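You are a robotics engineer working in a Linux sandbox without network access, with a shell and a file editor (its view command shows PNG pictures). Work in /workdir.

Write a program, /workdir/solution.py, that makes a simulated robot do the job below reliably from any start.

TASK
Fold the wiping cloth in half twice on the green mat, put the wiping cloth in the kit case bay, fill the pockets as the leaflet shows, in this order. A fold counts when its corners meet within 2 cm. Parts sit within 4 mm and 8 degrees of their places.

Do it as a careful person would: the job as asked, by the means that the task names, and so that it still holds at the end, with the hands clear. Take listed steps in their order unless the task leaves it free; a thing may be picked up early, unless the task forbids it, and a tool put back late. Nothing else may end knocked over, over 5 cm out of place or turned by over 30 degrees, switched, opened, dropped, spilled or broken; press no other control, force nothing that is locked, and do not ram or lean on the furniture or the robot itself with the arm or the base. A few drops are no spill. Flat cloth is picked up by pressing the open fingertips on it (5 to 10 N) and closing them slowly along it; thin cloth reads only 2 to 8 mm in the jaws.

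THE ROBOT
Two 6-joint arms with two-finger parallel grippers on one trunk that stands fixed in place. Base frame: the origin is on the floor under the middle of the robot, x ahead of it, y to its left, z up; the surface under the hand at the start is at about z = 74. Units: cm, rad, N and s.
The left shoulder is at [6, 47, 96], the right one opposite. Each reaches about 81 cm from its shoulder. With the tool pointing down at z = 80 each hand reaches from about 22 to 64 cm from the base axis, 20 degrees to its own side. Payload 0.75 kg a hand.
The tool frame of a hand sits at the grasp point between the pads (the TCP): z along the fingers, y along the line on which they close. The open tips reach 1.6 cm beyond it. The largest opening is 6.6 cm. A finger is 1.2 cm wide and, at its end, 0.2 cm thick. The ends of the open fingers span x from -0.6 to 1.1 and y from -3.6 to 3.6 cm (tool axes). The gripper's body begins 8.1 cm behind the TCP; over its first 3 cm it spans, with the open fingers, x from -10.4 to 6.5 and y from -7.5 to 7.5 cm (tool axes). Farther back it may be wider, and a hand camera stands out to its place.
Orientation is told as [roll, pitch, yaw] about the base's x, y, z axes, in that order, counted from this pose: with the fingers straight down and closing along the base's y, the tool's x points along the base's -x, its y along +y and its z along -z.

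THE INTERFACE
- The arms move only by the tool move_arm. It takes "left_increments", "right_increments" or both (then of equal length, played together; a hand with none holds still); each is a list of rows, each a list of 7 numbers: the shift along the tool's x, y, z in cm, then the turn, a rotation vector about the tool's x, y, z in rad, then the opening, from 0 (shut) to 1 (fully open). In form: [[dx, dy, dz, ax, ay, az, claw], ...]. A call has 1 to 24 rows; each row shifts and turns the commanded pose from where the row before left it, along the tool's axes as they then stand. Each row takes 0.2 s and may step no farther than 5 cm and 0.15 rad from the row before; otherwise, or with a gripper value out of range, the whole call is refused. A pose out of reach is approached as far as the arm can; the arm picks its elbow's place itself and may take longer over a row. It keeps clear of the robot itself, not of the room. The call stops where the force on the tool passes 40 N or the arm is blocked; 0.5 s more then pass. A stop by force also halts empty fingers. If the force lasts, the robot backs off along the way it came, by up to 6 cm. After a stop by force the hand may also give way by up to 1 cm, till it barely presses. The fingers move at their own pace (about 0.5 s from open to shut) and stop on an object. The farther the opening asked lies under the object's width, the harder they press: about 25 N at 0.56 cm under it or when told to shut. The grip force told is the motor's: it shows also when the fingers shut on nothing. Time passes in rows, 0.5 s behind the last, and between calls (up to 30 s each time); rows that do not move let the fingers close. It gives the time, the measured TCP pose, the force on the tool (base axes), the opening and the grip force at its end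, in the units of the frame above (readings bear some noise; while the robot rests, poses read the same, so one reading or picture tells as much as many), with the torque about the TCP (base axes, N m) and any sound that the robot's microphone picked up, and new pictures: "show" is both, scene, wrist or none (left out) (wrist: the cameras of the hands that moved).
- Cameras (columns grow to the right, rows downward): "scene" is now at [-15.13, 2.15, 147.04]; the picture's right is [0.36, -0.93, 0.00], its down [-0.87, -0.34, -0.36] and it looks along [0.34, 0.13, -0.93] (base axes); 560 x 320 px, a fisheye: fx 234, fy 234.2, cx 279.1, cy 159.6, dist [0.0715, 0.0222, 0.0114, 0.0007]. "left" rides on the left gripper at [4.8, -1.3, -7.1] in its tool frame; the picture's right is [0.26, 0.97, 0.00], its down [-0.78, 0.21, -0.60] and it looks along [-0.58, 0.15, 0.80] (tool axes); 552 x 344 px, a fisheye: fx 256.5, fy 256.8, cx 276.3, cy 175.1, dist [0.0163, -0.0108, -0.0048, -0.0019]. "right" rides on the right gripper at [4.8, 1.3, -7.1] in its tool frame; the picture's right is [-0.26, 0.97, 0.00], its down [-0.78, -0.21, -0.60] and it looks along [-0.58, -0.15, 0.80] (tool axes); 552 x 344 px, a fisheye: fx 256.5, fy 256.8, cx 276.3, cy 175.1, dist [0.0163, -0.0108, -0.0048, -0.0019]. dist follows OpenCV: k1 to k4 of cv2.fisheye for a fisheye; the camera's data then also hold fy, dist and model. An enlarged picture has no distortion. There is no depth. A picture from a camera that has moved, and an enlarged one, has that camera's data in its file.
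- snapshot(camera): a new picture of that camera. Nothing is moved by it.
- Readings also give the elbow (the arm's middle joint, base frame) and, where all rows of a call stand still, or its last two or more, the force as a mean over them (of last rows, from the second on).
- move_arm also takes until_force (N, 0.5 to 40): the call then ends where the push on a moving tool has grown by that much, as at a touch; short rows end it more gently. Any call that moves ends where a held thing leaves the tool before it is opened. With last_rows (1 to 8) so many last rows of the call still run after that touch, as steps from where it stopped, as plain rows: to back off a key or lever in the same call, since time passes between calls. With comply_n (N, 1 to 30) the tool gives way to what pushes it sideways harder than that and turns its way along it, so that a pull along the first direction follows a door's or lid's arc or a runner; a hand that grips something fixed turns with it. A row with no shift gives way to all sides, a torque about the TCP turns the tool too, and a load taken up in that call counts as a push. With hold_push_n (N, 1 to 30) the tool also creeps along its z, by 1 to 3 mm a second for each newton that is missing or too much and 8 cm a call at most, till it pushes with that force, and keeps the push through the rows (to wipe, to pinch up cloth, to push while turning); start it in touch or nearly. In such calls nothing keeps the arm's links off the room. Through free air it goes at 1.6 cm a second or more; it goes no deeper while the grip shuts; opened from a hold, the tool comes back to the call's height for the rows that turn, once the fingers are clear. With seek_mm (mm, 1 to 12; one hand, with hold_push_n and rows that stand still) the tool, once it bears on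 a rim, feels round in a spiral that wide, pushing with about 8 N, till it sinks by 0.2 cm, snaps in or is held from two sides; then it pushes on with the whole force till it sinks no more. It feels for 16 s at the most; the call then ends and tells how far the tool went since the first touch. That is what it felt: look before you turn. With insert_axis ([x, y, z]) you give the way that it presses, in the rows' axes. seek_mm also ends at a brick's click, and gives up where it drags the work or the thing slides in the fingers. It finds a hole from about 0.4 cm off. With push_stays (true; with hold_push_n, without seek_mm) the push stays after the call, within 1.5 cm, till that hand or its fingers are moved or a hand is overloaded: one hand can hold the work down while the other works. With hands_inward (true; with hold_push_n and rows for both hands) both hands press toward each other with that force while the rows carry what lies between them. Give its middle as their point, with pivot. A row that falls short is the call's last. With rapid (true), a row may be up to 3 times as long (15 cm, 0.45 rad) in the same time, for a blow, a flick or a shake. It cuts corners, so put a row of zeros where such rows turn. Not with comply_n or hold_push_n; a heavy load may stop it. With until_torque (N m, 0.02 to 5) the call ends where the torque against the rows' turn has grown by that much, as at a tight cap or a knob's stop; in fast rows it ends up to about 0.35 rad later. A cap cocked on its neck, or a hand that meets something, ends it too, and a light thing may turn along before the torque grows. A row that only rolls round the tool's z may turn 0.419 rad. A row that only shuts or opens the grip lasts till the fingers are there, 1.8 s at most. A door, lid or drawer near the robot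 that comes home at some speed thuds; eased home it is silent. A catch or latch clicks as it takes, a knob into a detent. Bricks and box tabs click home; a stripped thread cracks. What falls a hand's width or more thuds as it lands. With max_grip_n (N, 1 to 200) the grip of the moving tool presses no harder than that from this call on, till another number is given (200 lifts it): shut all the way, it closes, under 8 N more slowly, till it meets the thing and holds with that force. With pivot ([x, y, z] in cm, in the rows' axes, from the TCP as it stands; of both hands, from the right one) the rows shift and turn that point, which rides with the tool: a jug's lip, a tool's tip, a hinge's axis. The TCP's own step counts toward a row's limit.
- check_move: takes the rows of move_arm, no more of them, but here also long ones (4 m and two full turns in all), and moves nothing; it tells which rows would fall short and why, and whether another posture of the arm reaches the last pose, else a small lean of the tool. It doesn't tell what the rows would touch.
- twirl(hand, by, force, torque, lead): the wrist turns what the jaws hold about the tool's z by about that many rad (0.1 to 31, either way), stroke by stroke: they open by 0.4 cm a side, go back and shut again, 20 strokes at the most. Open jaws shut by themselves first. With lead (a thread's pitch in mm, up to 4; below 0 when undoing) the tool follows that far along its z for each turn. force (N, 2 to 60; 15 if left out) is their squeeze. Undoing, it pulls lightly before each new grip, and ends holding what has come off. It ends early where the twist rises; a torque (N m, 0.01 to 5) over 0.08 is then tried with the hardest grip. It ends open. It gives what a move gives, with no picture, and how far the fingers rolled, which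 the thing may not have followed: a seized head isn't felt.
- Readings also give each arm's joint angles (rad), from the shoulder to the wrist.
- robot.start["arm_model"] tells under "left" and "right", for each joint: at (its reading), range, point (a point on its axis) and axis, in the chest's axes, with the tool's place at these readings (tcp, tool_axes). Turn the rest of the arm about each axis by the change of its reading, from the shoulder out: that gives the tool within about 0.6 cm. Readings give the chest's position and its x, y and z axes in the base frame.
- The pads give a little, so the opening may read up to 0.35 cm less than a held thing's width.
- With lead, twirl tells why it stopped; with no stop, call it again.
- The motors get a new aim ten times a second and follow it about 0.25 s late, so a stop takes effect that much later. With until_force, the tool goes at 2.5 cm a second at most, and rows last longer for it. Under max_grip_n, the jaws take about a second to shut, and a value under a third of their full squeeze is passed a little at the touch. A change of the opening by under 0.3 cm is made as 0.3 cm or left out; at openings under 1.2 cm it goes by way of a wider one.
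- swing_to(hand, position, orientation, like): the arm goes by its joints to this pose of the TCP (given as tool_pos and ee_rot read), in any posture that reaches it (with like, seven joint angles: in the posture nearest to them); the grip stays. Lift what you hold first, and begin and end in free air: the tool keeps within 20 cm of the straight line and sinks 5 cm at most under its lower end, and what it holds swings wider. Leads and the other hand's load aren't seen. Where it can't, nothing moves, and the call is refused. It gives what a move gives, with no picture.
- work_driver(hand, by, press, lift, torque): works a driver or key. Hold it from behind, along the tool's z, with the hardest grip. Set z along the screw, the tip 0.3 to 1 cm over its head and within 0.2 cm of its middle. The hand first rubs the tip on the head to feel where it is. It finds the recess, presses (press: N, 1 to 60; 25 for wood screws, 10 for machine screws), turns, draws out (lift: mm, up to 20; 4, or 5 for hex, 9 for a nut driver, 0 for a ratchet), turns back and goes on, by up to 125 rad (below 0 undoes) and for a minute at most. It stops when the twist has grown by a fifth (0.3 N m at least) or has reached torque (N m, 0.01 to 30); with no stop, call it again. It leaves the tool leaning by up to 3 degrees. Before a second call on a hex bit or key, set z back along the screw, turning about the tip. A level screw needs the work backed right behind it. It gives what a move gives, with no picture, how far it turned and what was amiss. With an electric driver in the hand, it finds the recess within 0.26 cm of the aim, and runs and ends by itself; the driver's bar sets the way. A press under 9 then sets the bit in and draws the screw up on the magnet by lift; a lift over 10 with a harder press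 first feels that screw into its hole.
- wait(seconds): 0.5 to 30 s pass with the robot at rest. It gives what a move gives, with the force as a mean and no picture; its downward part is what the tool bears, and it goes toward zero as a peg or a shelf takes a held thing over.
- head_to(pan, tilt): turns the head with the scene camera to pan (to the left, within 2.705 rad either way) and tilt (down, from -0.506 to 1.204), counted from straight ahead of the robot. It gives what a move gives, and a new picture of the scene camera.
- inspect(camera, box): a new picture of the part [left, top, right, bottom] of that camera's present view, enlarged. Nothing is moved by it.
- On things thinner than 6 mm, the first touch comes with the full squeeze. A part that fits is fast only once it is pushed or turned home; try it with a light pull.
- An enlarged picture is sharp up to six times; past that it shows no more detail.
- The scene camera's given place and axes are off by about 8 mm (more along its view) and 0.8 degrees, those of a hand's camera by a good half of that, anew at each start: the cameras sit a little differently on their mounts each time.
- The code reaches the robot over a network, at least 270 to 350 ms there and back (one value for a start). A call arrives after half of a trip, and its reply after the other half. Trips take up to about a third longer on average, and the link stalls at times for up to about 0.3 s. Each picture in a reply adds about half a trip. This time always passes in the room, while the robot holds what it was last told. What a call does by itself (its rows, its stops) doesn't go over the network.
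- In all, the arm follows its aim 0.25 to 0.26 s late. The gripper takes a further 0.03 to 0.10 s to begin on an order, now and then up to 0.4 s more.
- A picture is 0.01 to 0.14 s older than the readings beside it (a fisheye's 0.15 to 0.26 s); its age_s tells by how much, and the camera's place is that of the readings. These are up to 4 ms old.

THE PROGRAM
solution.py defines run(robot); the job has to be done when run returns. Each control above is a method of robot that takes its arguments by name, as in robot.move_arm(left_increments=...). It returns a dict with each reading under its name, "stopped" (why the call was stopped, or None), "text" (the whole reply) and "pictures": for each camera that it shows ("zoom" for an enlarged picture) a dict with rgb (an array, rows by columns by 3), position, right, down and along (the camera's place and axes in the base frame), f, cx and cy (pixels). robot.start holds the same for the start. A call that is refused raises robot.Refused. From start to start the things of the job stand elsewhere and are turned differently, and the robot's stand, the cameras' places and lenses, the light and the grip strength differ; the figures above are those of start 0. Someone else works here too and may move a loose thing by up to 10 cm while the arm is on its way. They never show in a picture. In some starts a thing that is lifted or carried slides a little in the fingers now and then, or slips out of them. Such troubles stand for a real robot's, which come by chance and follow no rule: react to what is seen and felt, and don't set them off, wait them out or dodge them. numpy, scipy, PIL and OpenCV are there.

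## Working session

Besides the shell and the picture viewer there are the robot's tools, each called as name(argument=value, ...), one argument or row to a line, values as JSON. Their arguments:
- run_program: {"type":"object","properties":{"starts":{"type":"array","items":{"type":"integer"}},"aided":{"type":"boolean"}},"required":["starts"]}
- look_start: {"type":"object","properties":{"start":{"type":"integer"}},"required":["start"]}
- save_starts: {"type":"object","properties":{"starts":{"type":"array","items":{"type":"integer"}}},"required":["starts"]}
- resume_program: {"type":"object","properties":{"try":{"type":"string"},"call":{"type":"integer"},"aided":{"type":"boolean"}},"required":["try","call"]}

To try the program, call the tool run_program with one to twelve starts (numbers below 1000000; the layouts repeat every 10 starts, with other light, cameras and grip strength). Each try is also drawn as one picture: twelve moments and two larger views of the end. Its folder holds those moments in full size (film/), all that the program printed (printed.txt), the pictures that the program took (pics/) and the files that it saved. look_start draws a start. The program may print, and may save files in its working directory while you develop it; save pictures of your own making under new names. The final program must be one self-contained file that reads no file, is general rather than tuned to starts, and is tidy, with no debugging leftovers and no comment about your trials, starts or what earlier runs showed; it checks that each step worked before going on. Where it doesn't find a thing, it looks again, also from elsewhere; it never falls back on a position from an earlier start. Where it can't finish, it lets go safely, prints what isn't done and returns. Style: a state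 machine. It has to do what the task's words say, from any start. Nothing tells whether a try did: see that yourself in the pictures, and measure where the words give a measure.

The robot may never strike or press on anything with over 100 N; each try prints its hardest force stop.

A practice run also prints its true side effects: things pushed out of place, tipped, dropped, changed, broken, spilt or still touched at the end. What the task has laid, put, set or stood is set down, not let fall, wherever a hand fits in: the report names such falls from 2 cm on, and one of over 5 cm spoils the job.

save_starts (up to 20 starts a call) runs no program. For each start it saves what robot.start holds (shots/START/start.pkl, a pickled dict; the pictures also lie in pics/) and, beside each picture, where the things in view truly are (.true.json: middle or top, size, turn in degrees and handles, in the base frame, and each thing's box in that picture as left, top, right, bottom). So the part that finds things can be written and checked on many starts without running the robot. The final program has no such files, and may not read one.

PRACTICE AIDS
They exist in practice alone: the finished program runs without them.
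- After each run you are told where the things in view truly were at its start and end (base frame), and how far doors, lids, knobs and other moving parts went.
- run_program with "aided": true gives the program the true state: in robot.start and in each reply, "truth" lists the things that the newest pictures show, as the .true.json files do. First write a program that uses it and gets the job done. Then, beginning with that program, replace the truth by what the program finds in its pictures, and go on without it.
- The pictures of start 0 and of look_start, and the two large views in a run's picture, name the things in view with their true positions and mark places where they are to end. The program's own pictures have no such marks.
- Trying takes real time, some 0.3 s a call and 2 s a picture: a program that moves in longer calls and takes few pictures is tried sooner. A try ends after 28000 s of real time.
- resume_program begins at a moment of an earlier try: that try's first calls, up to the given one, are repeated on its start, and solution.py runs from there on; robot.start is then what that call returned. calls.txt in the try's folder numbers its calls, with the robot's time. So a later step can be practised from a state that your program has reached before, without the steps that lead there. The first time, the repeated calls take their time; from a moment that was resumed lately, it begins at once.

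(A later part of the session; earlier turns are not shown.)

```bash
cd /workdir; cat src/30_mat.py src/40_cloth.py
```

```text
# ---------------------------------------------------------------- colours and edges

def shares(view):
    """Red, green and blue as shares of each pixel's brightness."""
    return np.moveaxis(view.rgb / (view.rgb.sum(-1, keepdims=True) + 30), -1, 0)


def greenness(view):
    red, green, _ = shares(view)
    return 3 * (green - red)


def yellow_mask(view):
    red, green, blue = shares(view)
    return (green - blue > 0.17) & (red - green > -0.02) & (red - green < 0.16)


def blue_mask(view):
    red, green, blue = shares(view)
    return (blue - green > 0.08) & (blue - red > 0.15)


def largest(mask):
    labels, count = ndimage.label(mask)
    return labels == 1 + np.argmax(np.bincount(labels.ravel())[1:]) if count else mask


def pixels_of(mask):
    return np.argwhere(mask)[:, ::-1].astype(float)


def polygon_edges(corners, count):
    """Points along the sides of a level, anticlockwise polygon, with the sides' directions."""
    corners = np.asarray(corners, float)
    sides = np.roll(corners, -1, 0) - corners
    steps = (np.arange(count) + 0.5) / count
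    points = corners[:, None] + sides[:, None] * steps[None, :, None]
    return points.reshape(-1, 3), np.repeat(unit(sides), count, 0)


def rectangle(centre, yaw, length, width):
    signs = np.array([[-1, -1, 0], [1, -1, 0], [1, 1, 0], [-1, 1, 0]]) / 2
    return centre + (signs * [length, width, 0]) @ rz(yaw).T


def level_grid(centre, yaw, length, width, step):
    """A level grid of points round the centre."""
    along, across = np.meshgrid(np.arange(-length / 2, length / 2, step), np.arange(-width / 2, width / 2, step),
                                indexing="ij")
    return centre + along[..., None] * toward(yaw) + across[..., None] * toward(yaw + np.pi / 2)


def trace_edges(view, image, hidden, points, tangents, reach, least):
    """Looks across a model outline for the steepest inward rise of the image.

    Returns the edge pixels, their inward normals and which of them were found."""
    pixels = view.project(points)
    normals = unit(view.project(points + 0.05 * tangents) - pixels)[:, ::-1] * [1, -1]
    inward = view.project(points + 0.05 * np.cross(UP, tangents)) - pixels
    normals *= np.sign((inward * normals).sum(1))[:, None]
    offsets = np.arange(-reach - 2, reach + 2.1, 0.5)
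    grid = pixels[:, None] + normals[:, None] * offsets[None, :, None]
    slope = 2 * ndimage.gaussian_filter1d(sample(image, grid), 2, axis=1, order=1)
    slope[ndimage.maximum_filter1d(sample(hidden.astype(np.float32), grid, 1.0), 11, axis=1) > 0] = 0
    best = np.clip(slope.argmax(1), 1, len(offsets) - 2)
    before, peak, after = (slope[np.arange(len(points)), best + k] for k in (-1, 0, 1))
    ahead = unit(points - view.pose.p) @ view.pose.R[:, 2] > 0.3
    found = ahead & (peak > least) & (before > 0) & (after > 0) & (peak >= np.maximum(before, after))
    offset = offsets[best] + 0.25 * (before - after) / np.minimum(before - 2 * peak + after, -1e-9)
    return pixels + normals * offset[:, None], normals, found


# ---------------------------------------------------------------- the mat, and calibration on it

def mat_outline(mat):
    return polygon_edges(rectangle(at(mat, TABLE), mat[2], MAT_SIDE, MAT_SIDE), 50)


def mat_layers(view):
    """The image in which the mat's edge rises, and the mask of what may cover that edge."""
    return greenness(view), (view.rgb.max(-1) < 55) | yellow_mask(view) | blue_mask(view)


def find_mat(view):
    """The mat's middle and turn, roughly, or None."""
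    green = ((greenness(view) > 0.3) & ~blue_mask(view)).astype(np.float32)
    covered = np.maximum(green, yellow_mask(view))
    best, mat = 0.8, None
    for yaw in np.radians(np.arange(-44, 45, 2)):
        points = level_grid(np.array([46.0, 0.0, TABLE]), yaw, 90, 100, 0.5)
        score = cv2.blur(sample(covered, view.project(points)), (int(2 * MAT_SIDE),) * 2)
        if score.max() > best:
            best, mat = score.max(), np.r_[points.reshape(-1, 3)[score.argmax(), :2], yaw]
    return mat


def fit_to_mat(views, place, spread, reaches):
    """Fits unknowns so that the mat's outline falls on its edges in all the views.

    place(unknowns) gives the mat and the views' poses. Returns the unknowns and the share of edges that agree."""
    layers = [mat_layers(view) for view in views]
    unknowns = np.zeros(len(spread))
    for reach in reaches:
        mat, poses = place(unknowns)
        traces = [trace_edges(view.placed(pose), *layer, *mat_outline(mat), reach, 0.05)
                  for view, pose, layer in zip(views, poses, layers)]

        def misses(scaled):
            mat, poses = place(scaled * spread)
            points = mat_outline(mat)[0]
            return np.concatenate([((view.placed(pose).project(points[found]) - edges[found]) * normals[found]).sum(1)
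                                   for view, pose, (edges, normals, found) in zip(views, poses, traces)])

        scale = max(0.7, reach / 6)
        soften = lambda miss: np.sign(miss) * scale * np.sqrt(np.log1p((miss / scale) ** 2))
        unknowns = spread * least_squares(lambda scaled: np.r_[soften(misses(scaled)), 2 * scaled],
                                          unknowns / spread, max_nfev=12).x
    miss = misses(unknowns / spread)
    return unknowns, (abs(miss) < 1.5).sum() / (len(views) * len(mat_outline(mat)[0]))


def calibrate_arms(rig, mat, views):
    """Finds the arms' errors and the mat's true place from (arm, view) pairs of the mat."""
    def place(unknowns):
        for k, arm in enumerate(rig.arms):
            arm.error, arm.rise = unknowns[4 + 12 * k:16 + 12 * k], unknowns[3]
        return mat + unknowns[:3], [arm.camera_at(arm.tool_in(view)) for arm, view in views]

    spread = np.r_[2.0, 2.0, 0.03, 0.25, Arm.SPREAD, Arm.SPREAD]
    unknowns, agreement = fit_to_mat([view for _, view in views], place, spread, (30, 16, 8, 4, 3))
    return place(unknowns)[0], agreement


def calibrate_scene(rig, mat, view):
    """Finds the scene camera's error from one view of the mat."""
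    def place(unknowns):
        rig.scene_error = unknowns
        return mat, [rig.corrected(view).pose]

    unknowns, agreement = fit_to_mat([view], place, np.array([1.5] * 3 + [0.03] * 3), (24, 10, 4, 3))
    place(unknowns)
    return agreement


# ---------------------------------------------------------------- seeing the cloth

class Cloth:
    """The cloth's outline as the scene camera, or an arm's, shows it."""

    STEP = 0.15

    def __init__(self, rig, centre, span=50.0, height=0.2, width=None, yaw=0.0, arm=None):
        self.view = rig.zoom(rectangle(at(centre, TABLE), yaw, span, width or span), arm)
        grid = level_grid(at(centre, TABLE + height), yaw, span, width or span, self.STEP)
        mask = sample(yellow_mask(self.view).astype(np.float32), self.view.project(grid)) > 0.5
        labels, _ = ndimage.label(ndimage.binary_opening(mask, iterations=2))
        areas = np.bincount(labels.ravel()) * self.STEP ** 2
        self.points = grid[(labels > 0) & (areas[labels] >= min(25, areas[1:].max(initial=0)))] * [1, 1, 0]
        self.area = len(self.points) * self.STEP ** 2
        if self.area < 3:
            raise Trouble("the cloth is not in view")
        middle, sides, angle = cv2.minAreaRect(self.points[:, :2].astype(np.float32))
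        self.centre = at(middle, 0)
        self.length, self.width = max(sides), min(sides)
        self.yaw = np.radians(angle) + (np.pi / 2 if sides[1] > sides[0] else 0)

    def axis(self, direction):
        """The direction along the cloth's sides that is nearest to this one."""
        return toward(heading(direction) + wrap(self.yaw - heading(direction), np.pi / 2))

    def corner(self, direction):
        return self.points[np.argmax(self.points @ direction)]

    def edge(self, point, direction):
        """Where the line through this point leaves the cloth in this direction."""
        offsets = self.points - point
        return point + direction * (offsets[abs(offsets @ left_of(direction)) < 0.6] @ direction).max()


# ---------------------------------------------------------------- handling cloth

def park(rig, arms=None):
    rig.move({arm: [arm.upright([34, 33 * arm.side, 98], -0.9 * arm.side)] for arm in arms or rig.arms})


def withdraw(rig, arms):
    """Takes the hands up and outward, then out of the scene camera's way."""
    rig.move({arm: [arm.reaching(at(arm.tip + [1, 4 * arm.side, 0], 90), arm.pose.R)] for arm in arms})
    park(rig, arms)


def press_on(rig, goals, opening, force, plumb=False, **options):
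    """Lowers the fingertips onto the cloth and presses them on it."""
    for height, step in ((6, 3.0), (2.2, 2.0), (1.2, 0.5), (0.4, 0.4)):
        rig.move({arm: [raised(goal, height)] for arm, goal in goals.items()}, step, still=1, opening=opening)
    push = dict(hold_push_n=force, **(downward(goals) if plumb else {}))
    rig.grip(goals, [opening] * 8, **push, **options)
    return push


def closing_gaps(opening, last=0.0):
    return [*np.linspace(opening, 1.3, int((opening - 1.3) / 0.45) + 1), last, last, last]


def pinch(rig, plans, force, plumb=False):
    """Presses the open fingers on the cloth and closes them along it, by each arm's (pose, opening) steps."""
    opening = next(iter(plans.values()))[0][1]
    push = press_on(rig, {arm: plan[0][0] for arm, plan in plans.items()}, opening, force, plumb)
    for _ in range(4):
        if rig.follow(plans, **push):
            break
        plans = {arm: plan[min(sum(gap > arm.gap for _, gap in plan[1:]), len(plan) - 3):]
                 for arm, plan in plans.items()}


def edge_pinch_plan(edge, inward, R, opening, thickness, most, margin=0.9, last=0.0):
    """Steps in which one finger stays on the cloth while the other sweeps its edge in along the mat."""
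    pinned = at(edge, TABLE) + inward * (opening - margin)
    plan = []
    for gap in closing_gaps(opening, last):
        angle = min(np.arcsin(min(thickness / max(gap, 1.3), 1)), most)
        height = (max(gap, 0.5) / 2 + 0.2) * np.sin(angle) + 0.5 * abs(R[2, 0])
        plan.append((tipped(pinned - inward * gap / 2 * np.cos(angle) + UP * height, tilt(inward, angle) @ R), gap))
    return plan


def across(arm, tips, closing, least=0.0, facing=1):
    """The tool's turn with a level closing line, leaned inward about that line as far as the reach needs."""
    inward = left_of(closing) * -np.sign(left_of(closing)[1]) * arm.side
    R = rz(heading(inward * facing)) @ TOOL_DOWN
    return tilt(inward, arm.lean_for([tip + UP * height for tip in tips for height in (0, 5)], R, inward, least)) @ R


def let_go(rig, shifts, openings):
    """Opens the fingers step by step, each hand shifting by half of its opening along its direction."""
    rig.play({arm: [(direction * step / 2, STILL, opening) for step, opening in zip(np.diff([0, *openings]), openings)]
              for arm, direction in shifts.items()})


def slide(rig, holds, centre, goal, angle, thickness, stretch=0.04):
    """Slides the cloth under a shut fingertip of each hand, turning it about its centre."""
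    steps = np.linspace(0, 1, int(max(abs(angle) * 12, norm((goal - centre)[:2])) / 1.2) + 3)
    plans = {}
    for arm, hold in holds.items():
        tips = [at(centre + (goal - centre) * t + rz(angle * t) @ (hold - centre) * (1 + stretch * min(1, 4 * t)),
                   TABLE + thickness) for t in steps]
        out = toward(arm.bearing(tips[-1]))
        turns = [rz(arm.bearing(tips[-1]) + angle * (t - 1) * OPT['spin'] - 0.8) @ TOOL_DOWN for t in steps]
        lean = arm.lean_for(tips, turns[-1], out)
        plans[arm] = [(tipped(tip, tilt(out, max(lean * t, arm.lean_for([tip], R, out))) @ R), 0.0) for t, tip, R in zip(steps, tips, turns)]
        plans[arm] += plans[arm][-1:]
    press_on(rig, {arm: plan[0][0] for arm, plan in plans.items()}, 0.0, 4)
    rig.follow(plans, hold_push_n=4)
    rig.move({arm: [raised(arm.pose, 10)] for arm in holds}, step=2)
    withdraw(rig, holds)


def downward(arms):
    """The option that makes the hands press straight down, however they lean."""
    return dict(insert_axis=[float(v) for v in unit(sum(arm.aim.T @ -UP for arm in arms))])


def frame_of(cloth):
    """The middle of the cloth's corners, the direction of its sides that run ahead, and their length."""
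    ahead = cloth.axis(AHEAD)
    corners = np.array([cloth.corner(ahead * a + left_of(ahead) * b) for a, b in ((1, 1), (1, -1), (-1, -1), (-1, 1))])
    sides = corners[:2] - corners[:1:-1]
    if cloth.width > 0.8 * cloth.length:
        return corners.mean(0), unit(unit(corners[:2] - corners[2:]).sum(0)), norm(corners - corners.mean(0)).mean() * np.sqrt(2)
    return corners.mean(0), unit(sides.sum(0)), norm(sides).mean()


def laying_path(drop, low, drag=3):
    """Stations (way back, height, share of the final lean) that lay down a cloth hanging by this much."""
    return [(0, drop + 0.9, 0), (2 + drag, drop - 2.4, 0.2), (drop / 2 + drag, drop / 2, 0.7),
            (drop + drag - 2, low + 1.5, 1), (drop + drag, low, 1)]


def pinch_plan(spot, R, opening=4.4):
    return [(tipped(at(spot, TABLE + 0.15 + 0.5 * abs(R[2, 0])), R), gap) for gap in closing_gaps(opening)]


def fold_by_hanging(rig, cloth, goal):
    """Lifts the cloth by the middle of its sides, so that its halves hang together, and lays it down so."""
    centre, ahead, length = frame_of(cloth)
    offsets = {arm: left_of(ahead) * arm.side * (length / 2 - 1.9) for arm in rig.arms}
    turns = {arm: tilt(-ahead, OPT['bias']) @ across(arm, [at(centre + offsets[arm] + ahead, TABLE)], ahead) for arm in rig.arms}
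    pinch(rig, {arm: pinch_plan(centre + offsets[arm], turns[arm], OPT['op1']) for arm in rig.arms}, OPT['f1'], True)

    def go(*stations, **options):
        rig.move({arm: [arm.reaching(at(point + rz(-heading(ahead) * turned) @ offsets[arm] * 0.99, TABLE + height),
                                     tilt(AHEAD, lean * 0.4) @ rz(-heading(ahead) * turned) @ turns[arm])
                        for point, height, turned, lean in stations] for arm in rig.arms}, **options)

    go((centre, 7, 0, 0), step=1.5, still=1)
    state(rig, 'LIFT'); look(rig, 'lift1', centre, 40)
    if min(arm.gap for arm in rig.arms) < 0.1:
        return False
    drop = length / 2 - 1.7
    begin = goal + AHEAD * 11.25
    end = begin - AHEAD * (drop + 3)
    go((centre, drop + 4, 0, 0), step=2)
    go(*[(centre + (begin - centre) * t, drop + 4, t, 0) for t in (0.25, 0.5, 0.75, 1)], step=2, still=3); look(rig, 'hang1', begin + AHEAD * 6, 40)
    go(*[(begin - AHEAD * back, height, 1, lean) for back, height, lean in laying_path(drop, 1.1)], step=1.2, still=1)
    let_go(rig, {arm: -AHEAD for arm in rig.arms}, (1.5, 2.6, 2.6))
    go((end - AHEAD * 3.2, 2.6, 1, 1), (end - AHEAD * 4.2, 10, 1, 1), step=1.2)
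    withdraw(rig, rig.arms)
    return True


def flat_hand(tip, inward, roll, gap, most=1.05):
    """The pose that lies as flat as the table lets it, with the lower fingertip (or the shut tips) at this point."""
    body = np.array([[x, y, -8.1 - TIP] for x in (-10.4, 6.5) for y in (-7.5, 7.5)])
    for lean in np.arange(most, 0, -0.02):
        R = tilt(inward, lean) @ rz(heading(-left_of(inward)) + roll) @ TOOL_DOWN
        middle = tip + R[:, 1] * np.sign(R[2, 1]) * gap / 2
        if (middle + body @ R.T)[:, 2].min() > TABLE + 0.9:
            return tipped(middle, R)


def hold_down(rig, spot, along):
    """Presses a fingertip of the left hand on the cloth and keeps it pressed."""
    pin = tipped(at(spot, TABLE + 0.5), across(rig.left, [at(spot + along * way, TABLE) for way in (0, 3)], along, 0.7))
    rig.move({rig.left: [Pose(pin.p + LEFT * 6 + UP * 9, pin.R)]}, opening=0)
    press_on(rig, {rig.left: pin}, 0.0, 4, True, push_stays=True)


def push_pin(rig, shift):
    count = int(norm(shift) / 0.4) + 1
    rig.play({rig.left: [(shift / count, STILL, 0.0)] * count + [(STILL, STILL, 0.0)]},
             hold_push_n=4, push_stays=True, **downward([rig.left]))


def lift_pin(rig):
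    held = rig.left.pose
    rig.move({rig.left: [raised(held, 6), Pose(held.p + UP * 11 + LEFT * 6, held.R)]}, step=1.5)


def find_mouth(rig, edge, along):
    """Where the right hand's camera sees farthest in under the arched edge, over a finger's width, and how far."""
    step = 0.1
    centre = at(edge + left_of(along) * 2, TABLE)
    view = rig.zoom(rectangle(centre, heading(along), 7, 7), rig.right)
    grid = level_grid(centre, heading(along), 6, 6, step)
    clear = sample(ndimage.gaussian_filter(view.rgb[..., 1] - view.rgb[..., 0], 2), view.project(grid)) > 0
    depths = np.cumprod(clear, 1).sum(1) * step - 1
    depths = ndimage.uniform_filter1d(ndimage.minimum_filter1d(depths, 11), 5)
    best = np.argmax(depths)
    return edge + along * (best * step - 3), depths[best]


def grip_corner(rig, corner, along, inward, opening=4.4):
    """Arches both layers of the open edge, slips a finger of the right hand under them and runs it to the corner."""
    left, right = rig.arms
    pose = lambda point, height=0.2, gap=opening: flat_hand(at(point, TABLE + height), inward, 0.0, gap)
    hold_down(rig, corner + along * 2 + inward * OPT['inset'], along)
    mouth = corner + along * 7.5
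    rig.move({right: [tipped(at(mouth - inward * 10, 90), tilt(inward, 0.75) @ TOOL_DOWN), pose(mouth - inward * 3 + along * 4.8, 8)]}, opening=opening)
    rig.move({right: [pose(mouth - inward * 1.8 + along * 4.8, 2.2)]}, 2.0, still=1)
    for k, way in enumerate(OPT['push']):
        push_pin(rig, along * way)
        mouth, depth = find_mouth(rig, corner + along * ((left.tip - corner) @ along + 3.3), along)
        C = tell(rig, 'mouth%d' % k); note('MOUTH', np.round([(left.tip - corner) @ along - 2, (mouth - left.tip) @ along, depth], 1))
    for height, step in ((1.3, 1.2), (0.8, 0.5), (0.3, 0.4)):
        rig.move({right: [raised(pose(mouth - inward * 1.8), height)]}, step, still=1)
    down = dict(hold_push_n=3, **downward([right]))
    rig.grip([right], [opening] * 5, **down)
    look(rig, 'arch', mouth, 20); rig.snapshot(right); note('aimed', (right.tip - mouth) @ along)
    inside = mouth + inward * OPT['under']
    rig.follow({right: [(pose(point), opening) for point in [*np.linspace(mouth - inward * 1.8, inside, 10), inside]]}, **down)
    look(rig, 'under', mouth, 20)
    rig.play({right: [(UP * 0.6, STILL, opening)] * 3, left: [(-along * 0.3, STILL, 0.0)] * 3})
    lift_pin(rig)
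    hold_down(rig, mouth + along * 5 + inward * 3, along)
    goal = corner + along * OPT['flap'] + inward * OPT['under']
    rig.move({right: [pose(goal + along, 1.2)]}, step=0.6, still=1)
    rig.move({right: [pose(goal, 1.2)]}, step=0.4, still=2)
    rig.follow({right: [(pose(goal, 1.2 + 0.6 * (1 - gap / opening), gap), gap) for gap in closing_gaps(opening)]})
    held = (right.tip - corner) @ along, (right.tip - corner) @ inward
    C = look(rig, 'shut', goal, 20); rig.snapshot(right)
    note('FLAP shut', *((C[[1, 2]] - right.tip) @ right.pose.R), right.gap, 'reckoned', np.round(held, 2))
    lift_pin(rig)
    park(rig, [left])
    rig.move({right: [Pose(right.pose.p + UP * 4 + along + inward * 0.7, right.pose.R)]}, step=1, still=2)
    C = look(rig, 'check', goal, 16); rig.snapshot(right)
    note('FLAP check', *((C[[1, 2]] - right.tip) @ right.pose.R), right.gap)
    rig.move({right: [Pose(right.pose.p - UP * 2.5 - along - inward * 0.7, right.pose.R)]}, step=1, still=1)
    return held[0] - 1.35, held[1] - 1.1


def fold_by_turning(rig, cloth, farthest):
    """Turns the strip's near half over like a page. Its open side is on the right."""
    left, right = rig.arms
    ahead = cloth.axis(AHEAD)
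    aside = left_of(ahead)
    corner = cloth.corner(-ahead - aside)
    width, length = (cloth.corner(aside - ahead) - corner) @ aside, (cloth.corner(ahead - aside) - corner) @ ahead
    flap, depth = grip_corner(rig, corner, ahead, aside)
    seen = Cloth(rig, cloth.centre, 40); C = tell(rig, 'held')
    edge = seen.edge(seen.corner(aside - ahead) - aside * OPT['spine'] + ahead * 2, -ahead)
    R = across(left, [at(edge, TABLE)], ahead, 0.3)
    pinch(rig, {left: edge_pinch_plan(edge, ahead, R, 4.8, 0.15, 0.1)}, 7, True)
    rig.move({left: [raised(left.pose, 5)], right: [raised(right.pose, 4)]}, step=1.5, still=1)
    state(rig, 'LIFT'); C = look(rig, 'lift2', corner + aside * 8, 26); note('FLAP lift', *((C[[1, 2]] - right.tip) @ right.pose.R))
    if min(arm.gap for arm in rig.arms) < 0.1:
        return False
    ends = {left: (OPT['hem'], width - OPT['spine']), right: (flap, depth)}
    target, radius = corner + ahead * (farthest - corner[0]), length / 2 - 3

    def go(*stations, **options):
        paths = {arm: [] for arm in rig.arms}
        for back, height, roll in stations:
            tips = {arm: at(target - ahead * (along + back) + aside * inset, TABLE + height) for arm, (along, inset) in ends.items()}
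            paths[left].append(left.reaching(at(tips[left], TABLE + max(height, 1.8)), R))
            paths[right].append(flat_hand(tips[right], aside, -roll, 0.0, 1.15))
        rig.move(paths, **options)

    go((length - 2 * max(flap, 3) - 6.5, 10, 0.8), (radius + 3, radius - 0.6, 1.3), step=1.5, still=2)
    pass
    ends[left] = (OPT['hem'], ends[right][1] + (left.tip - right.tip) @ aside - OPT['slack'])
    seen = Cloth(rig, target + ahead * 3 + aside * 6, 14, width=22, yaw=heading(ahead)); C = tell(rig, 'aim')
    found = seen.corner(ahead - aside) - ahead * 0.4
    note('target', found - C[[0, 3]].mean(0), 'moved', (found - target)[:2])
    target = found
    go((radius - 1, radius - 1, 1.7), (radius - 4, radius - 3, 2.1), (4, 6.2, 2.7), step=1.5, still=2)
    seen = Cloth(rig, target, 8, yaw=heading(ahead), arm=right); C = tell(rig, 'late')
    target = seen.corner(ahead - aside) - ahead * 0.4; note('late', target - C[[0, 3]].mean(0))
    go((1.2, 3.9, 2.95), step=1.0, still=1)
    go((0.3, 2.6, 2.98), step=0.7, still=1)
    go((0, 1.8, 2.98), step=0.5, still=1)
    middle = target - ahead * 8 + aside * 8
    C = look(rig, 'laid2', middle, 28); rig.snapshot(right); note('tip', right.tip - target, np.round(ends[right], 2), 'FLAP', *((C[[1, 2]] - right.tip) @ right.pose.R))
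    let_go(rig, {left: STILL}, (1.5, 2.8, 2.8))
    rig.move({left: [Pose(left.pose.p + ahead * 0.7 + UP * 4, left.pose.R), Pose(left.pose.p + ahead * 1.5 + aside * 3 + UP * 10, left.pose.R)]}, step=1.2)
    low = right.tip
    rig.follow({right: [(flat_hand(low, aside, -2.98, gap, 1.15), gap) for gap in (0.0, 1.5, 2.2, 3.0, 3.0)]})
    held = right.pose
    rig.move({right: [Pose(held.p - aside * 4.5 + UP * 1.0, held.R), Pose(held.p - aside * 7 + UP * 9, held.R @ rz(-0.4))]}, step=1.0)
    rig.move({right: [right.upright([42, -25, 96], -1.5)]})
    withdraw(rig, rig.arms)
    return True


def twist(rig, centre, goal, angle):
    """Turns and shifts the folded cloth under the open fingertips of the nearer hand."""
    arm = rig.left if centre[1] + goal[1] > 0 else rig.right
    steps = np.linspace(0, 1, int(max(abs(angle) / 0.1, norm((goal - centre)[:2]))) + 3)
    plan = []
    for t in [*steps, 1]:
        tip = at(centre + (goal - centre) * t, TABLE + 0.7)
        R = rz(arm.bearing(goal) + angle * (t - 0.5)) @ TOOL_DOWN
        out = unit(at(R[:, 0], 0)) * np.sign(R[:, 0] @ (tip - arm.shoulder))
        plan.append((tipped(tip, tilt(out, arm.lean_for([tip], R, out)) @ R), FULL_GAP))
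    rig.move({arm: [raised(plan[0][0], 14)]}, opening=FULL_GAP)
    press_on(rig, {arm: plan[0][0]}, FULL_GAP, 5)
    rig.follow({arm: plan}, hold_push_n=5)
    rig.move({arm: [raised(arm.pose, 10)]}, step=2)
    withdraw(rig, [arm])


def shovel(rig, edge, out):
    """Slips a finger of the right hand under the cloth's edge, while the left hand holds the cloth down, and shuts."""
    arm = rig.right
    spot = at(edge - out * OPT['pin'], TABLE + 0.7)
    pin = tipped(spot, across(rig.left, [spot], left_of(out), 0.68))

    def pose(depth, height, gap=FULL_GAP, aside=0.0):
        lean = 0.8 + (OPT['ramp'] - 0.8) * gap / FULL_GAP
        lower = out * np.cos(lean) - UP * np.sin(lean)
        return tipped(at(edge - out * depth + left_of(out) * aside, TABLE + height) - lower * (gap / 2 + 0.2),
                      tilt(-out, lean) @ rz(heading(left_of(out))) @ TOOL_DOWN)

    rig.move({rig.left: [raised(pin, 12)]}, opening=0)
    push = press_on(rig, {rig.left: pin}, 0.0, 5, True)
    rig.grip([rig.left], [0.0] * 2, **push, push_stays=True)
    rig.move({arm: [arm.reaching(at(edge + out * 10, 90), tilt(-out, 0.65) @ rz(heading(left_of(out))) @ TOOL_DOWN), pose(-2, 8)]}, opening=FULL_GAP)
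    for height, step in ((2.2, 2.0), (1.2, 0.5), (0.3, 0.4)):
        rig.move({arm: [pose(-1.5, height)]}, step, still=1)
    down = dict(hold_push_n=OPT['down'], insert_axis=[float(v) for v in arm.aim.T @ -UP])
    rig.grip([arm], [FULL_GAP] * 6, **down)
    low = lambda: rz(-heading(-out)) @ (arm.tip + arm.pose.R[:, 1] * -np.sign(arm.pose.R[2, 1]) * (arm.gap / 2 + 0.2) - edge)
    note('down', low(), arm.force); look(rig, 'down3', edge, 20)
    depths = np.linspace(-1.5, OPT['under'], 13)
    rig.follow({arm: [(pose(depth, 0, aside=OPT['saw'] * np.sin(k * np.pi / 3)), FULL_GAP) for k, depth in enumerate(depths)] + [(pose(depths[-1], 0), FULL_GAP)]}, **down)
    note('under', low()); look(rig, 'under3', edge, 20); rig.snapshot(arm)
    depth = low()[0]
    rig.follow({arm: [(pose(depth, 0.1 * (FULL_GAP - gap), gap), gap) for gap in closing_gaps(FULL_GAP)]})
    note('shut', low(), arm.gap); look(rig, 'shut3', edge, 20)
    rig.move({rig.left: [raised(rig.left.pose, 5), Pose(rig.left.pose.p + UP * 8 - out * 6, rig.left.pose.R)]}, step=2)


def draw_into_bay(rig, cloth, bay, entry, half):
    """Takes the folded cloth by its spine and draws it over the case's rim, so that it never hangs."""
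    arm = rig.right
    out = cloth.axis(entry)
    edge = cloth.edge(cloth.centre, out)
    R = rz(heading(left_of(out))) @ TOOL_DOWN
    shovel(rig, edge, out)
    withdraw(rig, [rig.left])
    hold = at(arm.tip, 0)
    depth = 2.0
    line = at(bay, 0)
    rim, end = line - entry * half, line + entry * (min(half - 0.6, 9.3) - depth)
    angle = wrap(heading(entry) - heading(out))

    def pose(point, height, turned=1, lead=0.7):
        return arm.reaching(at(point, TABLE + height), rz(angle * turned) @ tilt(out, -lead) @ R)

    rig.move({arm: [pose(hold + out * 1.0, 4, 0, 0.78)]}, step=1, still=1)
    state(rig, 'LIFT', [arm]); look(rig, 'lift3', hold - out * 4, 30)
    lead = 0.35
    high = 9.0
    rig.move({arm: [pose(rim - entry * 13, 6.5), pose(rim - entry * 5, high)]}, step=1.2, still=1)
    rig.settle({arm: pose(rim - entry * 5, high)}, 0.5); look(rig, 'rim3', rim - entry * 8, 36)
    rig.move({arm: [pose(rim + entry * 3, high), pose(rim + entry * 8, high - 2)]}, step=1.2, still=1); look(rig, 'half3', rim, 36)
    rig.move({arm: [pose(end - entry * 3, 4.3, 1, lead), pose(end, 3.0, 1, lead)]}, step=1.2, still=1); look(rig, 'in3', bay, 36)
    rig.move({arm: [pose(end, 1.7, 1, lead)]}, step=1, still=1)
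    let_go(rig, {arm: STILL}, (1.8, 2.8, 2.8))
    rig.move({arm: [pose(end + entry * 1.8, 6, 1, lead), pose(end + entry * 1.8, 14, 1, lead)]}, step=1.2)
    rig.move({arm: [arm.upright([25, -55, 102], 0)]})
```

View /workdir/start0/pics/000_scene.png

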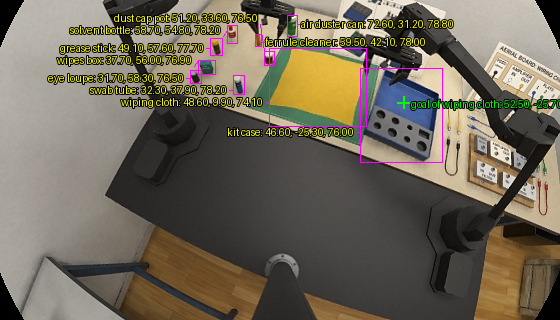

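```bash
cd /workdir; ls runs | grep ^045; cat runs/045_start*7/log.txt | head -150
```

```text
045_start200
045_start203
045_start206
045_start211
045_start214
045_start217
045_start222
045_start225
045_start228
045_start239
mat [43.59  5.12  0.37] 0.42375 0.705 rise 0.12555970036545955 dq [0.36 0.02 0.29 0.26 0.29 1.11] [ 1.18  0.24 -0.58 -2.27 -0.27 -1.74]
case 1.0 [ 38.25 -28.22  74.  ] [38.5, -28.1, 76.0]
## 27 scene0 8 8
   seen [68.14 31.94 74.  ] [67.7, 31.7, 78.8] 0 [74.0, 83.6]
## 29 sight0 0.74 0.74 [-0.44  0.24 -0.05]
   above [ 0.19 -0.06 -6.18] [-0.6  0.1 -0.3]
   top [-0.15  0.22 -5.82] [ 0.2 -0.3 -0.1]
   at [-0.18 -0.04  0.07] [ 0.2 -0.1 -0.1]
   settled [-0.18 -0.04  0.07] [ 0.2 -0.1 -0.1]
   gap 3.84 3.9999999999959996 32.9 [-0.31 -0.07  0.06] [ 0.2 -0.4 -0.1]
## 36 held0 0.65 0.69 [2.75 0.05 6.23] [-0.02  0.05 -0.01] [-0.14  0.33 -0.43]
## 38 held0 0.63 0.76 [2.74 0.04 6.1 ] [-0.01 -0.   -0.12] [-0.69 -0.71 -1.13]
   down 0.45 [33.84  0.31 74.43] [0.05 0.01] [-1.3  1.   3.7]
## 50 sight0 0.86 0.73 [-0.25 -0.17  0.29]
   above [ 0.08 -0.04 -6.19] [ 0.2 -0.  -0. ]
   top [-0.11  0.14 -4.9 ] [ 0.1 -0.2 -0.3]
   at [-0.03  0.21 -0.06] [-0.4  0.1 -0.1]
   settled [-0.03  0.21 -0.06] [-0.4  0.1 -0.1]
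   gap 3.84 3.999999999995999 33.2 [0.01 0.18 0.01] [-0.4  0.2 -0.1]
   staged [33.6, 0.3, 78.9] 0 [74.1, 83.7]
## 57 held0 0.61 0.86 [-0.37 -0.14  6.93] [-0.33 -0.14  0.14] [ 0.29 -0.46 -0.38]
## 59 case0 0.99 [ 0.3 -0.1  0. ] [ 0.1   0.34 -0.07]
   4.5 [-0.87 -0.14  5.27] [ 0.1 -0.7 -0.2]
   2.2 [-0.68  0.05  3.26] [ 0.8 -1.1  0.2]
## 62 held0 0.76 0.8 [-0.34 -0.14  6.94] [ 0.02 -0.    0.01] [-0.02  0.34 -0.66]
## 63 lookA0 1.0 [0.02 0.04 0.06] [ 0.06 -0.16  0.  ] miss [-0.63  0.01  3.19] [ 0.6 -0.6  0.9]
   1.4 [-0.28  0.2   1.5 ] [ 0.4 -0.2 -0.1]
   0.9 [0.06 0.01 0.65] [ 0.3 -0.  -0.2]
   0.6 [ 0.16 -0.18  0.41] [ 0.2  0.2 -0.3]
## 67 held0 1 0.82 [-0.35 -0.14  6.94] [-0.01  0.    0.  ] [-0.02 -0.07 -0.36]
## 68 lookB0 0.98 [-0.02 -0.04  0.03] [ 0.19 -0.07  0.01] miss [ 0.12 -0.15  0.38] [0.1 0.3 0. ]
   fine [ 0.11 -0.14  0.42] [0.1 0.3 0. ]
   fine [0.03 0.01 0.4 ] [0.1 0.2 0.1]
   0 [-0.    0.02  0.16] [0.1 0.3 0.1]
   push [-0.16  0.22 -0.88] [ 0.3 -0.1  0.1] [ 1.   0.5 -0.1]
   push [-0.19  0.38 -2.38] [ 0.4 -0.3  0. ] [-1.8 -0.6 13.2]
   push [-0.19  0.36 -2.36] [ 0.4 -0.3  0. ] [-0.9 -0.6  4.4]
## 75 held0 0.73 0.68 [-0.34 -0.14  6.94] [ 0.01 -0.   -0.  ] [ 0.02  0.16 -0.02]
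   in [-0.18  0.35 -2.36] [ 0.3 -0.2  0.1]
## 79 done0 [49.8, -17.5, 80.0] 0 [75.2, 84.8]
## 81 scene1 7 7
   seen [55.23 39.39 74.  ] [55.0, 39.2, 78.2] 0 [74.0, 82.4]
## 83 sight1 0.78 0.84 [-0.4   0.18 -0.  ]
   above [-0.14  0.06 -5.18] [-0.1 -0.1  0. ]
   top [-0.14 -0.04 -3.45] [-0.1 -0.   0.1]
   at [-0.03 -0.03 -0.12] [-0.1 -0.1  0.1]
   settled [-0.03 -0.03 -0.12] [-0.1 -0.1  0.1]
   gap 2.24 2.3999999999975996 33.1 [ 0.01 -0.08 -0.02] [ 0.1  0.  -0.2]
## 90 held1 0.68 0.71 [-0.11  0.05  7.07] [-0.1   0.05  0.25] [0.51 1.1  0.56]
## 92 held1 0.66 0.77 [-0.11  0.05  7.08] [0.   0.   0.01] [-0.    0.13  0.68]
   down 0.28 [34.33 -0.15 74.14] [-0.25  0.34] [-2.2  6.2  4.9]
## 104 sight1 0.86 0.75 [-0.04 -0.03  0.2 ]
   above [-0.07  0.16 -5.15] [ 0.5 -0.2  0.1]
   top [-0.01 -0.1  -3.41] [-0.3  0.2 -0.1]
   at [ 0.12 -0.15 -0.06] [-0.3  0.3  0.3]
   settled [ 0.12 -0.15 -0.06] [-0.3  0.3  0.3]
   gap 2.24 2.3999999999975996 32.8 [ 0.08 -0.11  0.06] [-0.1  0.3 -0. ]
   staged [34.5, -0.2, 78.3] 2 [74.1, 82.6]
## 111 held1 0.71 0.8 [0.36 0.07 6.12] [-0.15  0.07 -0.58] [-0.62 -0.24  7.19]
## 113 case1 1.0 [ 0.15  0.06 -0.26] [ 0.25 -0.18 -0.26]
   4.5 [-0.95  0.15  4.83] [ 0.3 -0.3  0.2]
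   2.2 [-0.48 -0.36  2.08] [-0.   0.2  0.3]
## 116 held1 0.67 0.85 [0.23 0.03 6.97] [-0.13 -0.04  0.84] [-0.22  2.76  1.42]
## 117 lookA1 0.84 [ 0.   -0.05  0.19] [-0.58  0.2   0.1 ] miss [-0.73 -0.31  1.06] [-2.2  0.2 -1.3]
   1.4 [-0.09 -0.11  0.95] [-0.5  0.6 -0.1]
   0.9 [-0.04 -0.09  0.94] [-0.5  0.6 -0.1]
   0.6 [ 0.08 -0.03  0.87] [-0.5  0.6  0. ]
## 121 held1 1 0.8 [0.22 0.03 6.92] [-0.01 -0.   -0.05] [ 0.16 -0.49  1.46]
## 122 lookB1 0.74 [0.01 0.02 0.07] [ 0.24 -0.13 -0.02] miss [ 0.1  -0.04  0.85] [-0.2  0.8 -1.4]
   fine [0.08 0.   0.37] [-0.2  0.9 -1.5]
   fine [0.08 0.03 0.36] [-0.2  0.9 -1.5]
   fine [0.07 0.13 0.3 ] [-0.2  0.7 -1.5]
   fine [-0.04  0.23  0.16] [-0.   0.4 -1.4]
   0 [-0.03  0.09 -0.07] [-0.   0.5 -1.6]
   push [-0.04  0.07 -0.06] [ 0.1  0.5 -1.6] [2.5 1.1 3.5]
## 129 held1 0.75 0.8 [0.25 0.02 6.93] [ 0.03 -0.01  0.01] [0.21 0.53 0.28]
   stuck [-0.01  0.08 -0.08] [-0.4  0.3 -1.9]
   !! 130 move_arm stopped in row 4 (right hand): it sank and bears again, or is held from two sides; the commanded pose is now the measured one []
   seek ['t: 245.8', 'left_tool_pos: [25.98, 59.71, 104.27]', 'left_ee_rot: [-0.03, -0.047, 0.311]'] [-0.43  0.1  -2.5 ] [-0.5  2.1 -2.1]
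   push [-0.65  0.45 -2.52] [ 0.   1.1 -2.1] [-0.2  0.5  9. ]
## 132 held1 0.71 0.65 [-0.54  0.08  7.02] [-0.78  0.06  0.08] [-0.5  -5.85  0.01]
   in [-1.43  0.37 -2.49] [ 5.9  1.8 -1.9]
## 136 done1 [51.0, -23.5, 79.4] 0 [75.2, 83.6]
## 138 scene2 6 6
   seen [62.26 41.85 74.  ] [62.0, 41.6, 78.2] 0 [74.0, 82.4]
## 140 sight2 0.76 0.83 [-0.36  0.21 -0.22]
   above [-0.22 -0.07 -6.19] [-0.5 -0.2 -0.1]
   top [ 0.02 -0.02 -4.54] [-0.   0.2 -0.1]
   at [ 0.02 -0.03  0.04] [-0.   0.3 -0. ]
   settled [ 0.02 -0.03  0.04] [-0.   0.3 -0. ]
   gap 3.26 3.3999999999965995 33.4 [ 0.13 -0.06  0.41] [ 0.3  0.2 -0.1]
## 147 held2 0.7 0.91 [-0.08  0.06  5.29] [ 0.06  0.06 -0.09] [-0.19 -0.08  0.91]
## 149 held2 0.69 0.91 [-0.07  0.06  5.27] [ 0.01  0.   -0.03] [-0.08 -0.01 -0.44]
   down 0.33 [34.04 -0.23 74.32] [-0.08 -0.06] [0.1 0.9 4.2]
## 161 sight2 0.73 0.73 [-0.16  0.    0.01]
   above [-0.07  0.03 -6.18] [ 0.1 -0.3  0.2]
   top [ 0.06  0.06 -4.52] [ 0.1  0.4 -0.2]
   at [ 0.07  0.08 -0.14] [-0.1 -0.2 -0.1]
   settled [ 0.07  0.08 -0.14] [-0.1 -0.2 -0.1]
   gap 3.24 3.399999999996599 32.8 [ 0.05  0.15 -0.01] [-0.1 -0.3  0. ]
   staged [33.9, -0.1, 78.3] 0 [74.1, 82.5]
## 168 held2 0.7 0.85 [-0.28 -0.1   5.73] [-0.26 -0.1  -0.08] [ 0.1  -0.17 -0.75]
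## 170 case2 0.85 [ 0.38  0.18 -0.17] [ 0.03 -0.29 -0.2 ]
   4.5 [-0.72  0.    4.95] [ 0.2 -0.5 -0.1]
   2.2 [-0.63 -0.2   2.25] [ 0.1  0.2 -0.1]
## 173 held2 0.8 0.82 [-0.27 -0.11  5.74] [ 0.   -0.01  0.  ] [ 0.07  0.05 -1.23]
## 174 lookA2 0.7 [ 0.   -0.02  0.18] [0.   0.21 0.12] miss [-0.66 -0.2   2.06] [ 0. -0.  1.]
   1.4 [-0.04  0.02  1.15] [-0.1 -0.   0.4]
   0.9 [-0.03  0.05  1.03] [-0.1 -0.   0.4]
   0.6 [-0.05  0.1   0.67] [ 0.  -0.2  0.3]
## 178 held2 1 0.86 [-0.28 -0.11  5.72] [-0.   -0.   -0.02] [ 0.05 -0.23  0.64]
## 179 lookB2 0.69 [-0.02 -0.01  0.01] [ 0.    0.1  -0.03] miss [-0.06  0.12  0.68] [ 0.2 -0.3 -0.3]
   fine [ 0.   -0.14  0.25] [ 0.2 -0.1 -0.3]
   fine [ 0.02 -0.13  0.22] [ 0.2 -0.1 -0.4]
   fine [ 0.02 -0.06  0.25] [ 0.2 -0.  -0.4]
   fine [ 0.02 -0.05  0.25] [ 0.2 -0.  -0.4]
   0 [ 0.05 -0.02  0.  ] [ 0.   0.1 -0.3]
   push [0.04 0.09 0.02] [ 0.1 -0.1 -0.3] [-4.5 -1.8  3.9]
## 186 held2 0.79 0.86 [-0.27 -0.1   5.7 ] [ 0.01  0.01 -0.01] [ 0.01 -0.02  0.01]
   stuck [0.04 0.08 0.04] [ 0.1 -0.1 -0.3]
   !! 187 move_arm stopped in row 4 (right hand): it sank and bears again, or is held from two sides; the commanded pose is now the measured one []
   seek ['t: 359.4', 'left_tool_pos: [26.38, 59.93, 103.49]', 'left_ee_rot: [-0.024, -0.036, 0.316]'] [-0.31  0.24 -2.4 ] [ 0.1 -0.4 -0.2]
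   push [-0.33  0.28 -2.4 ] [ 0.1 -0.5 -0.2] [0.8 0.2 8.3]
## 189 held2 0.7 0.74 [-0.34 -0.11  5.65] [-0.06 -0.01 -0.05] [ 0.01 -0.74  0.06]
   in [-0.4   0.29 -2.35] [ 0.8 -0.5 -0.2]
## 193 done2 [51.9, -29.5, 79.4] 0 [75.2, 83.6]
## 195 scene3 5 5
   seen [45.54 43.67 74.  ] [45.6, 43.5, 77.7] 0 [74.0, 81.4]
## 197 sight3 0.76 0.89 [-0.15  0.26 -0.1 ]
   above [-0.   -0.13 -4.89] [-0.3  0.1  0.5]
   top [-0.1   0.02 -3.27] [-0.  -0.1 -0.1]
   at [-0.1  -0.02 -0.16] [-0.  -0.1 -0.5]
   settled [-0.1  -0.02 -0.16] [-0.  -0.1 -0.5]
   gap 2.52 2.6999999999973 33.1 [-0.07 -0.1  -0.12] [ 0.1 -0.1 -0.4]
## 204 held3 0.56 0.79 [0.08 0.07 6.15] [0.   0.07 0.03] [ 0.01  0.43 -1.56]
## 206 held3 0.57 0.76 [0.09 0.07 6.14] [ 0.01 -0.   -0.02] [-0.08  0.04 -0.42]
   down 0.24 [33.99  0.01 74.25] [0.04 0.16] [-0.3 -2.8  5.6]
## 218 sight3 0.61 0.58 [-0.37 -0.29  0.48]
   above [-0.12 -0.03 -5.05] [0.3 0.2 0.1]
   top [ 0.17  0.2  -3.34] [-0.2 -0.   0. ]
   at [-0.02  0.07  0.06] [ 0.1 -0.2 -0.3]
   settled [-0.02  0.07  0.06] [ 0.1 -0.2 -0.3]
   gap 2.54 2.6999999999972997 32.7 [0.02 0.1  0.23] [-0.2 -0.1 -0.3]
   staged [33.6, -0.3, 77.8] 3 [74.0, 81.6]
## 225 held3 0.63 0.82 [ 0.01 -0.02  6.17] [ 0.01 -0.02  0.39] [-1.11  3.62 -0.24]
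## 227 case3 0.72 [ 0.19  0.07 -0.17] [ 0.21 -0.21  0.09]
   4.5 [-1.06  0.25  4.87] [ 0.1 -0.4 -0.5]
   2.2 [-0.52  0.02  2.19] [ 0.2 -0.2  0.3]
## 230 held3 0.68 0.9 [ 0.03 -0.03  6.17] [ 0.02 -0.01  0.  ] [ 0.02  0.4  -0.4 ]
## 231 lookA3 0.52 [-0.01 -0.01  0.15] [0.03 0.49 0.13] miss [-0.5   0.02  2.04] [-0.3 -0.8  0.6]
```

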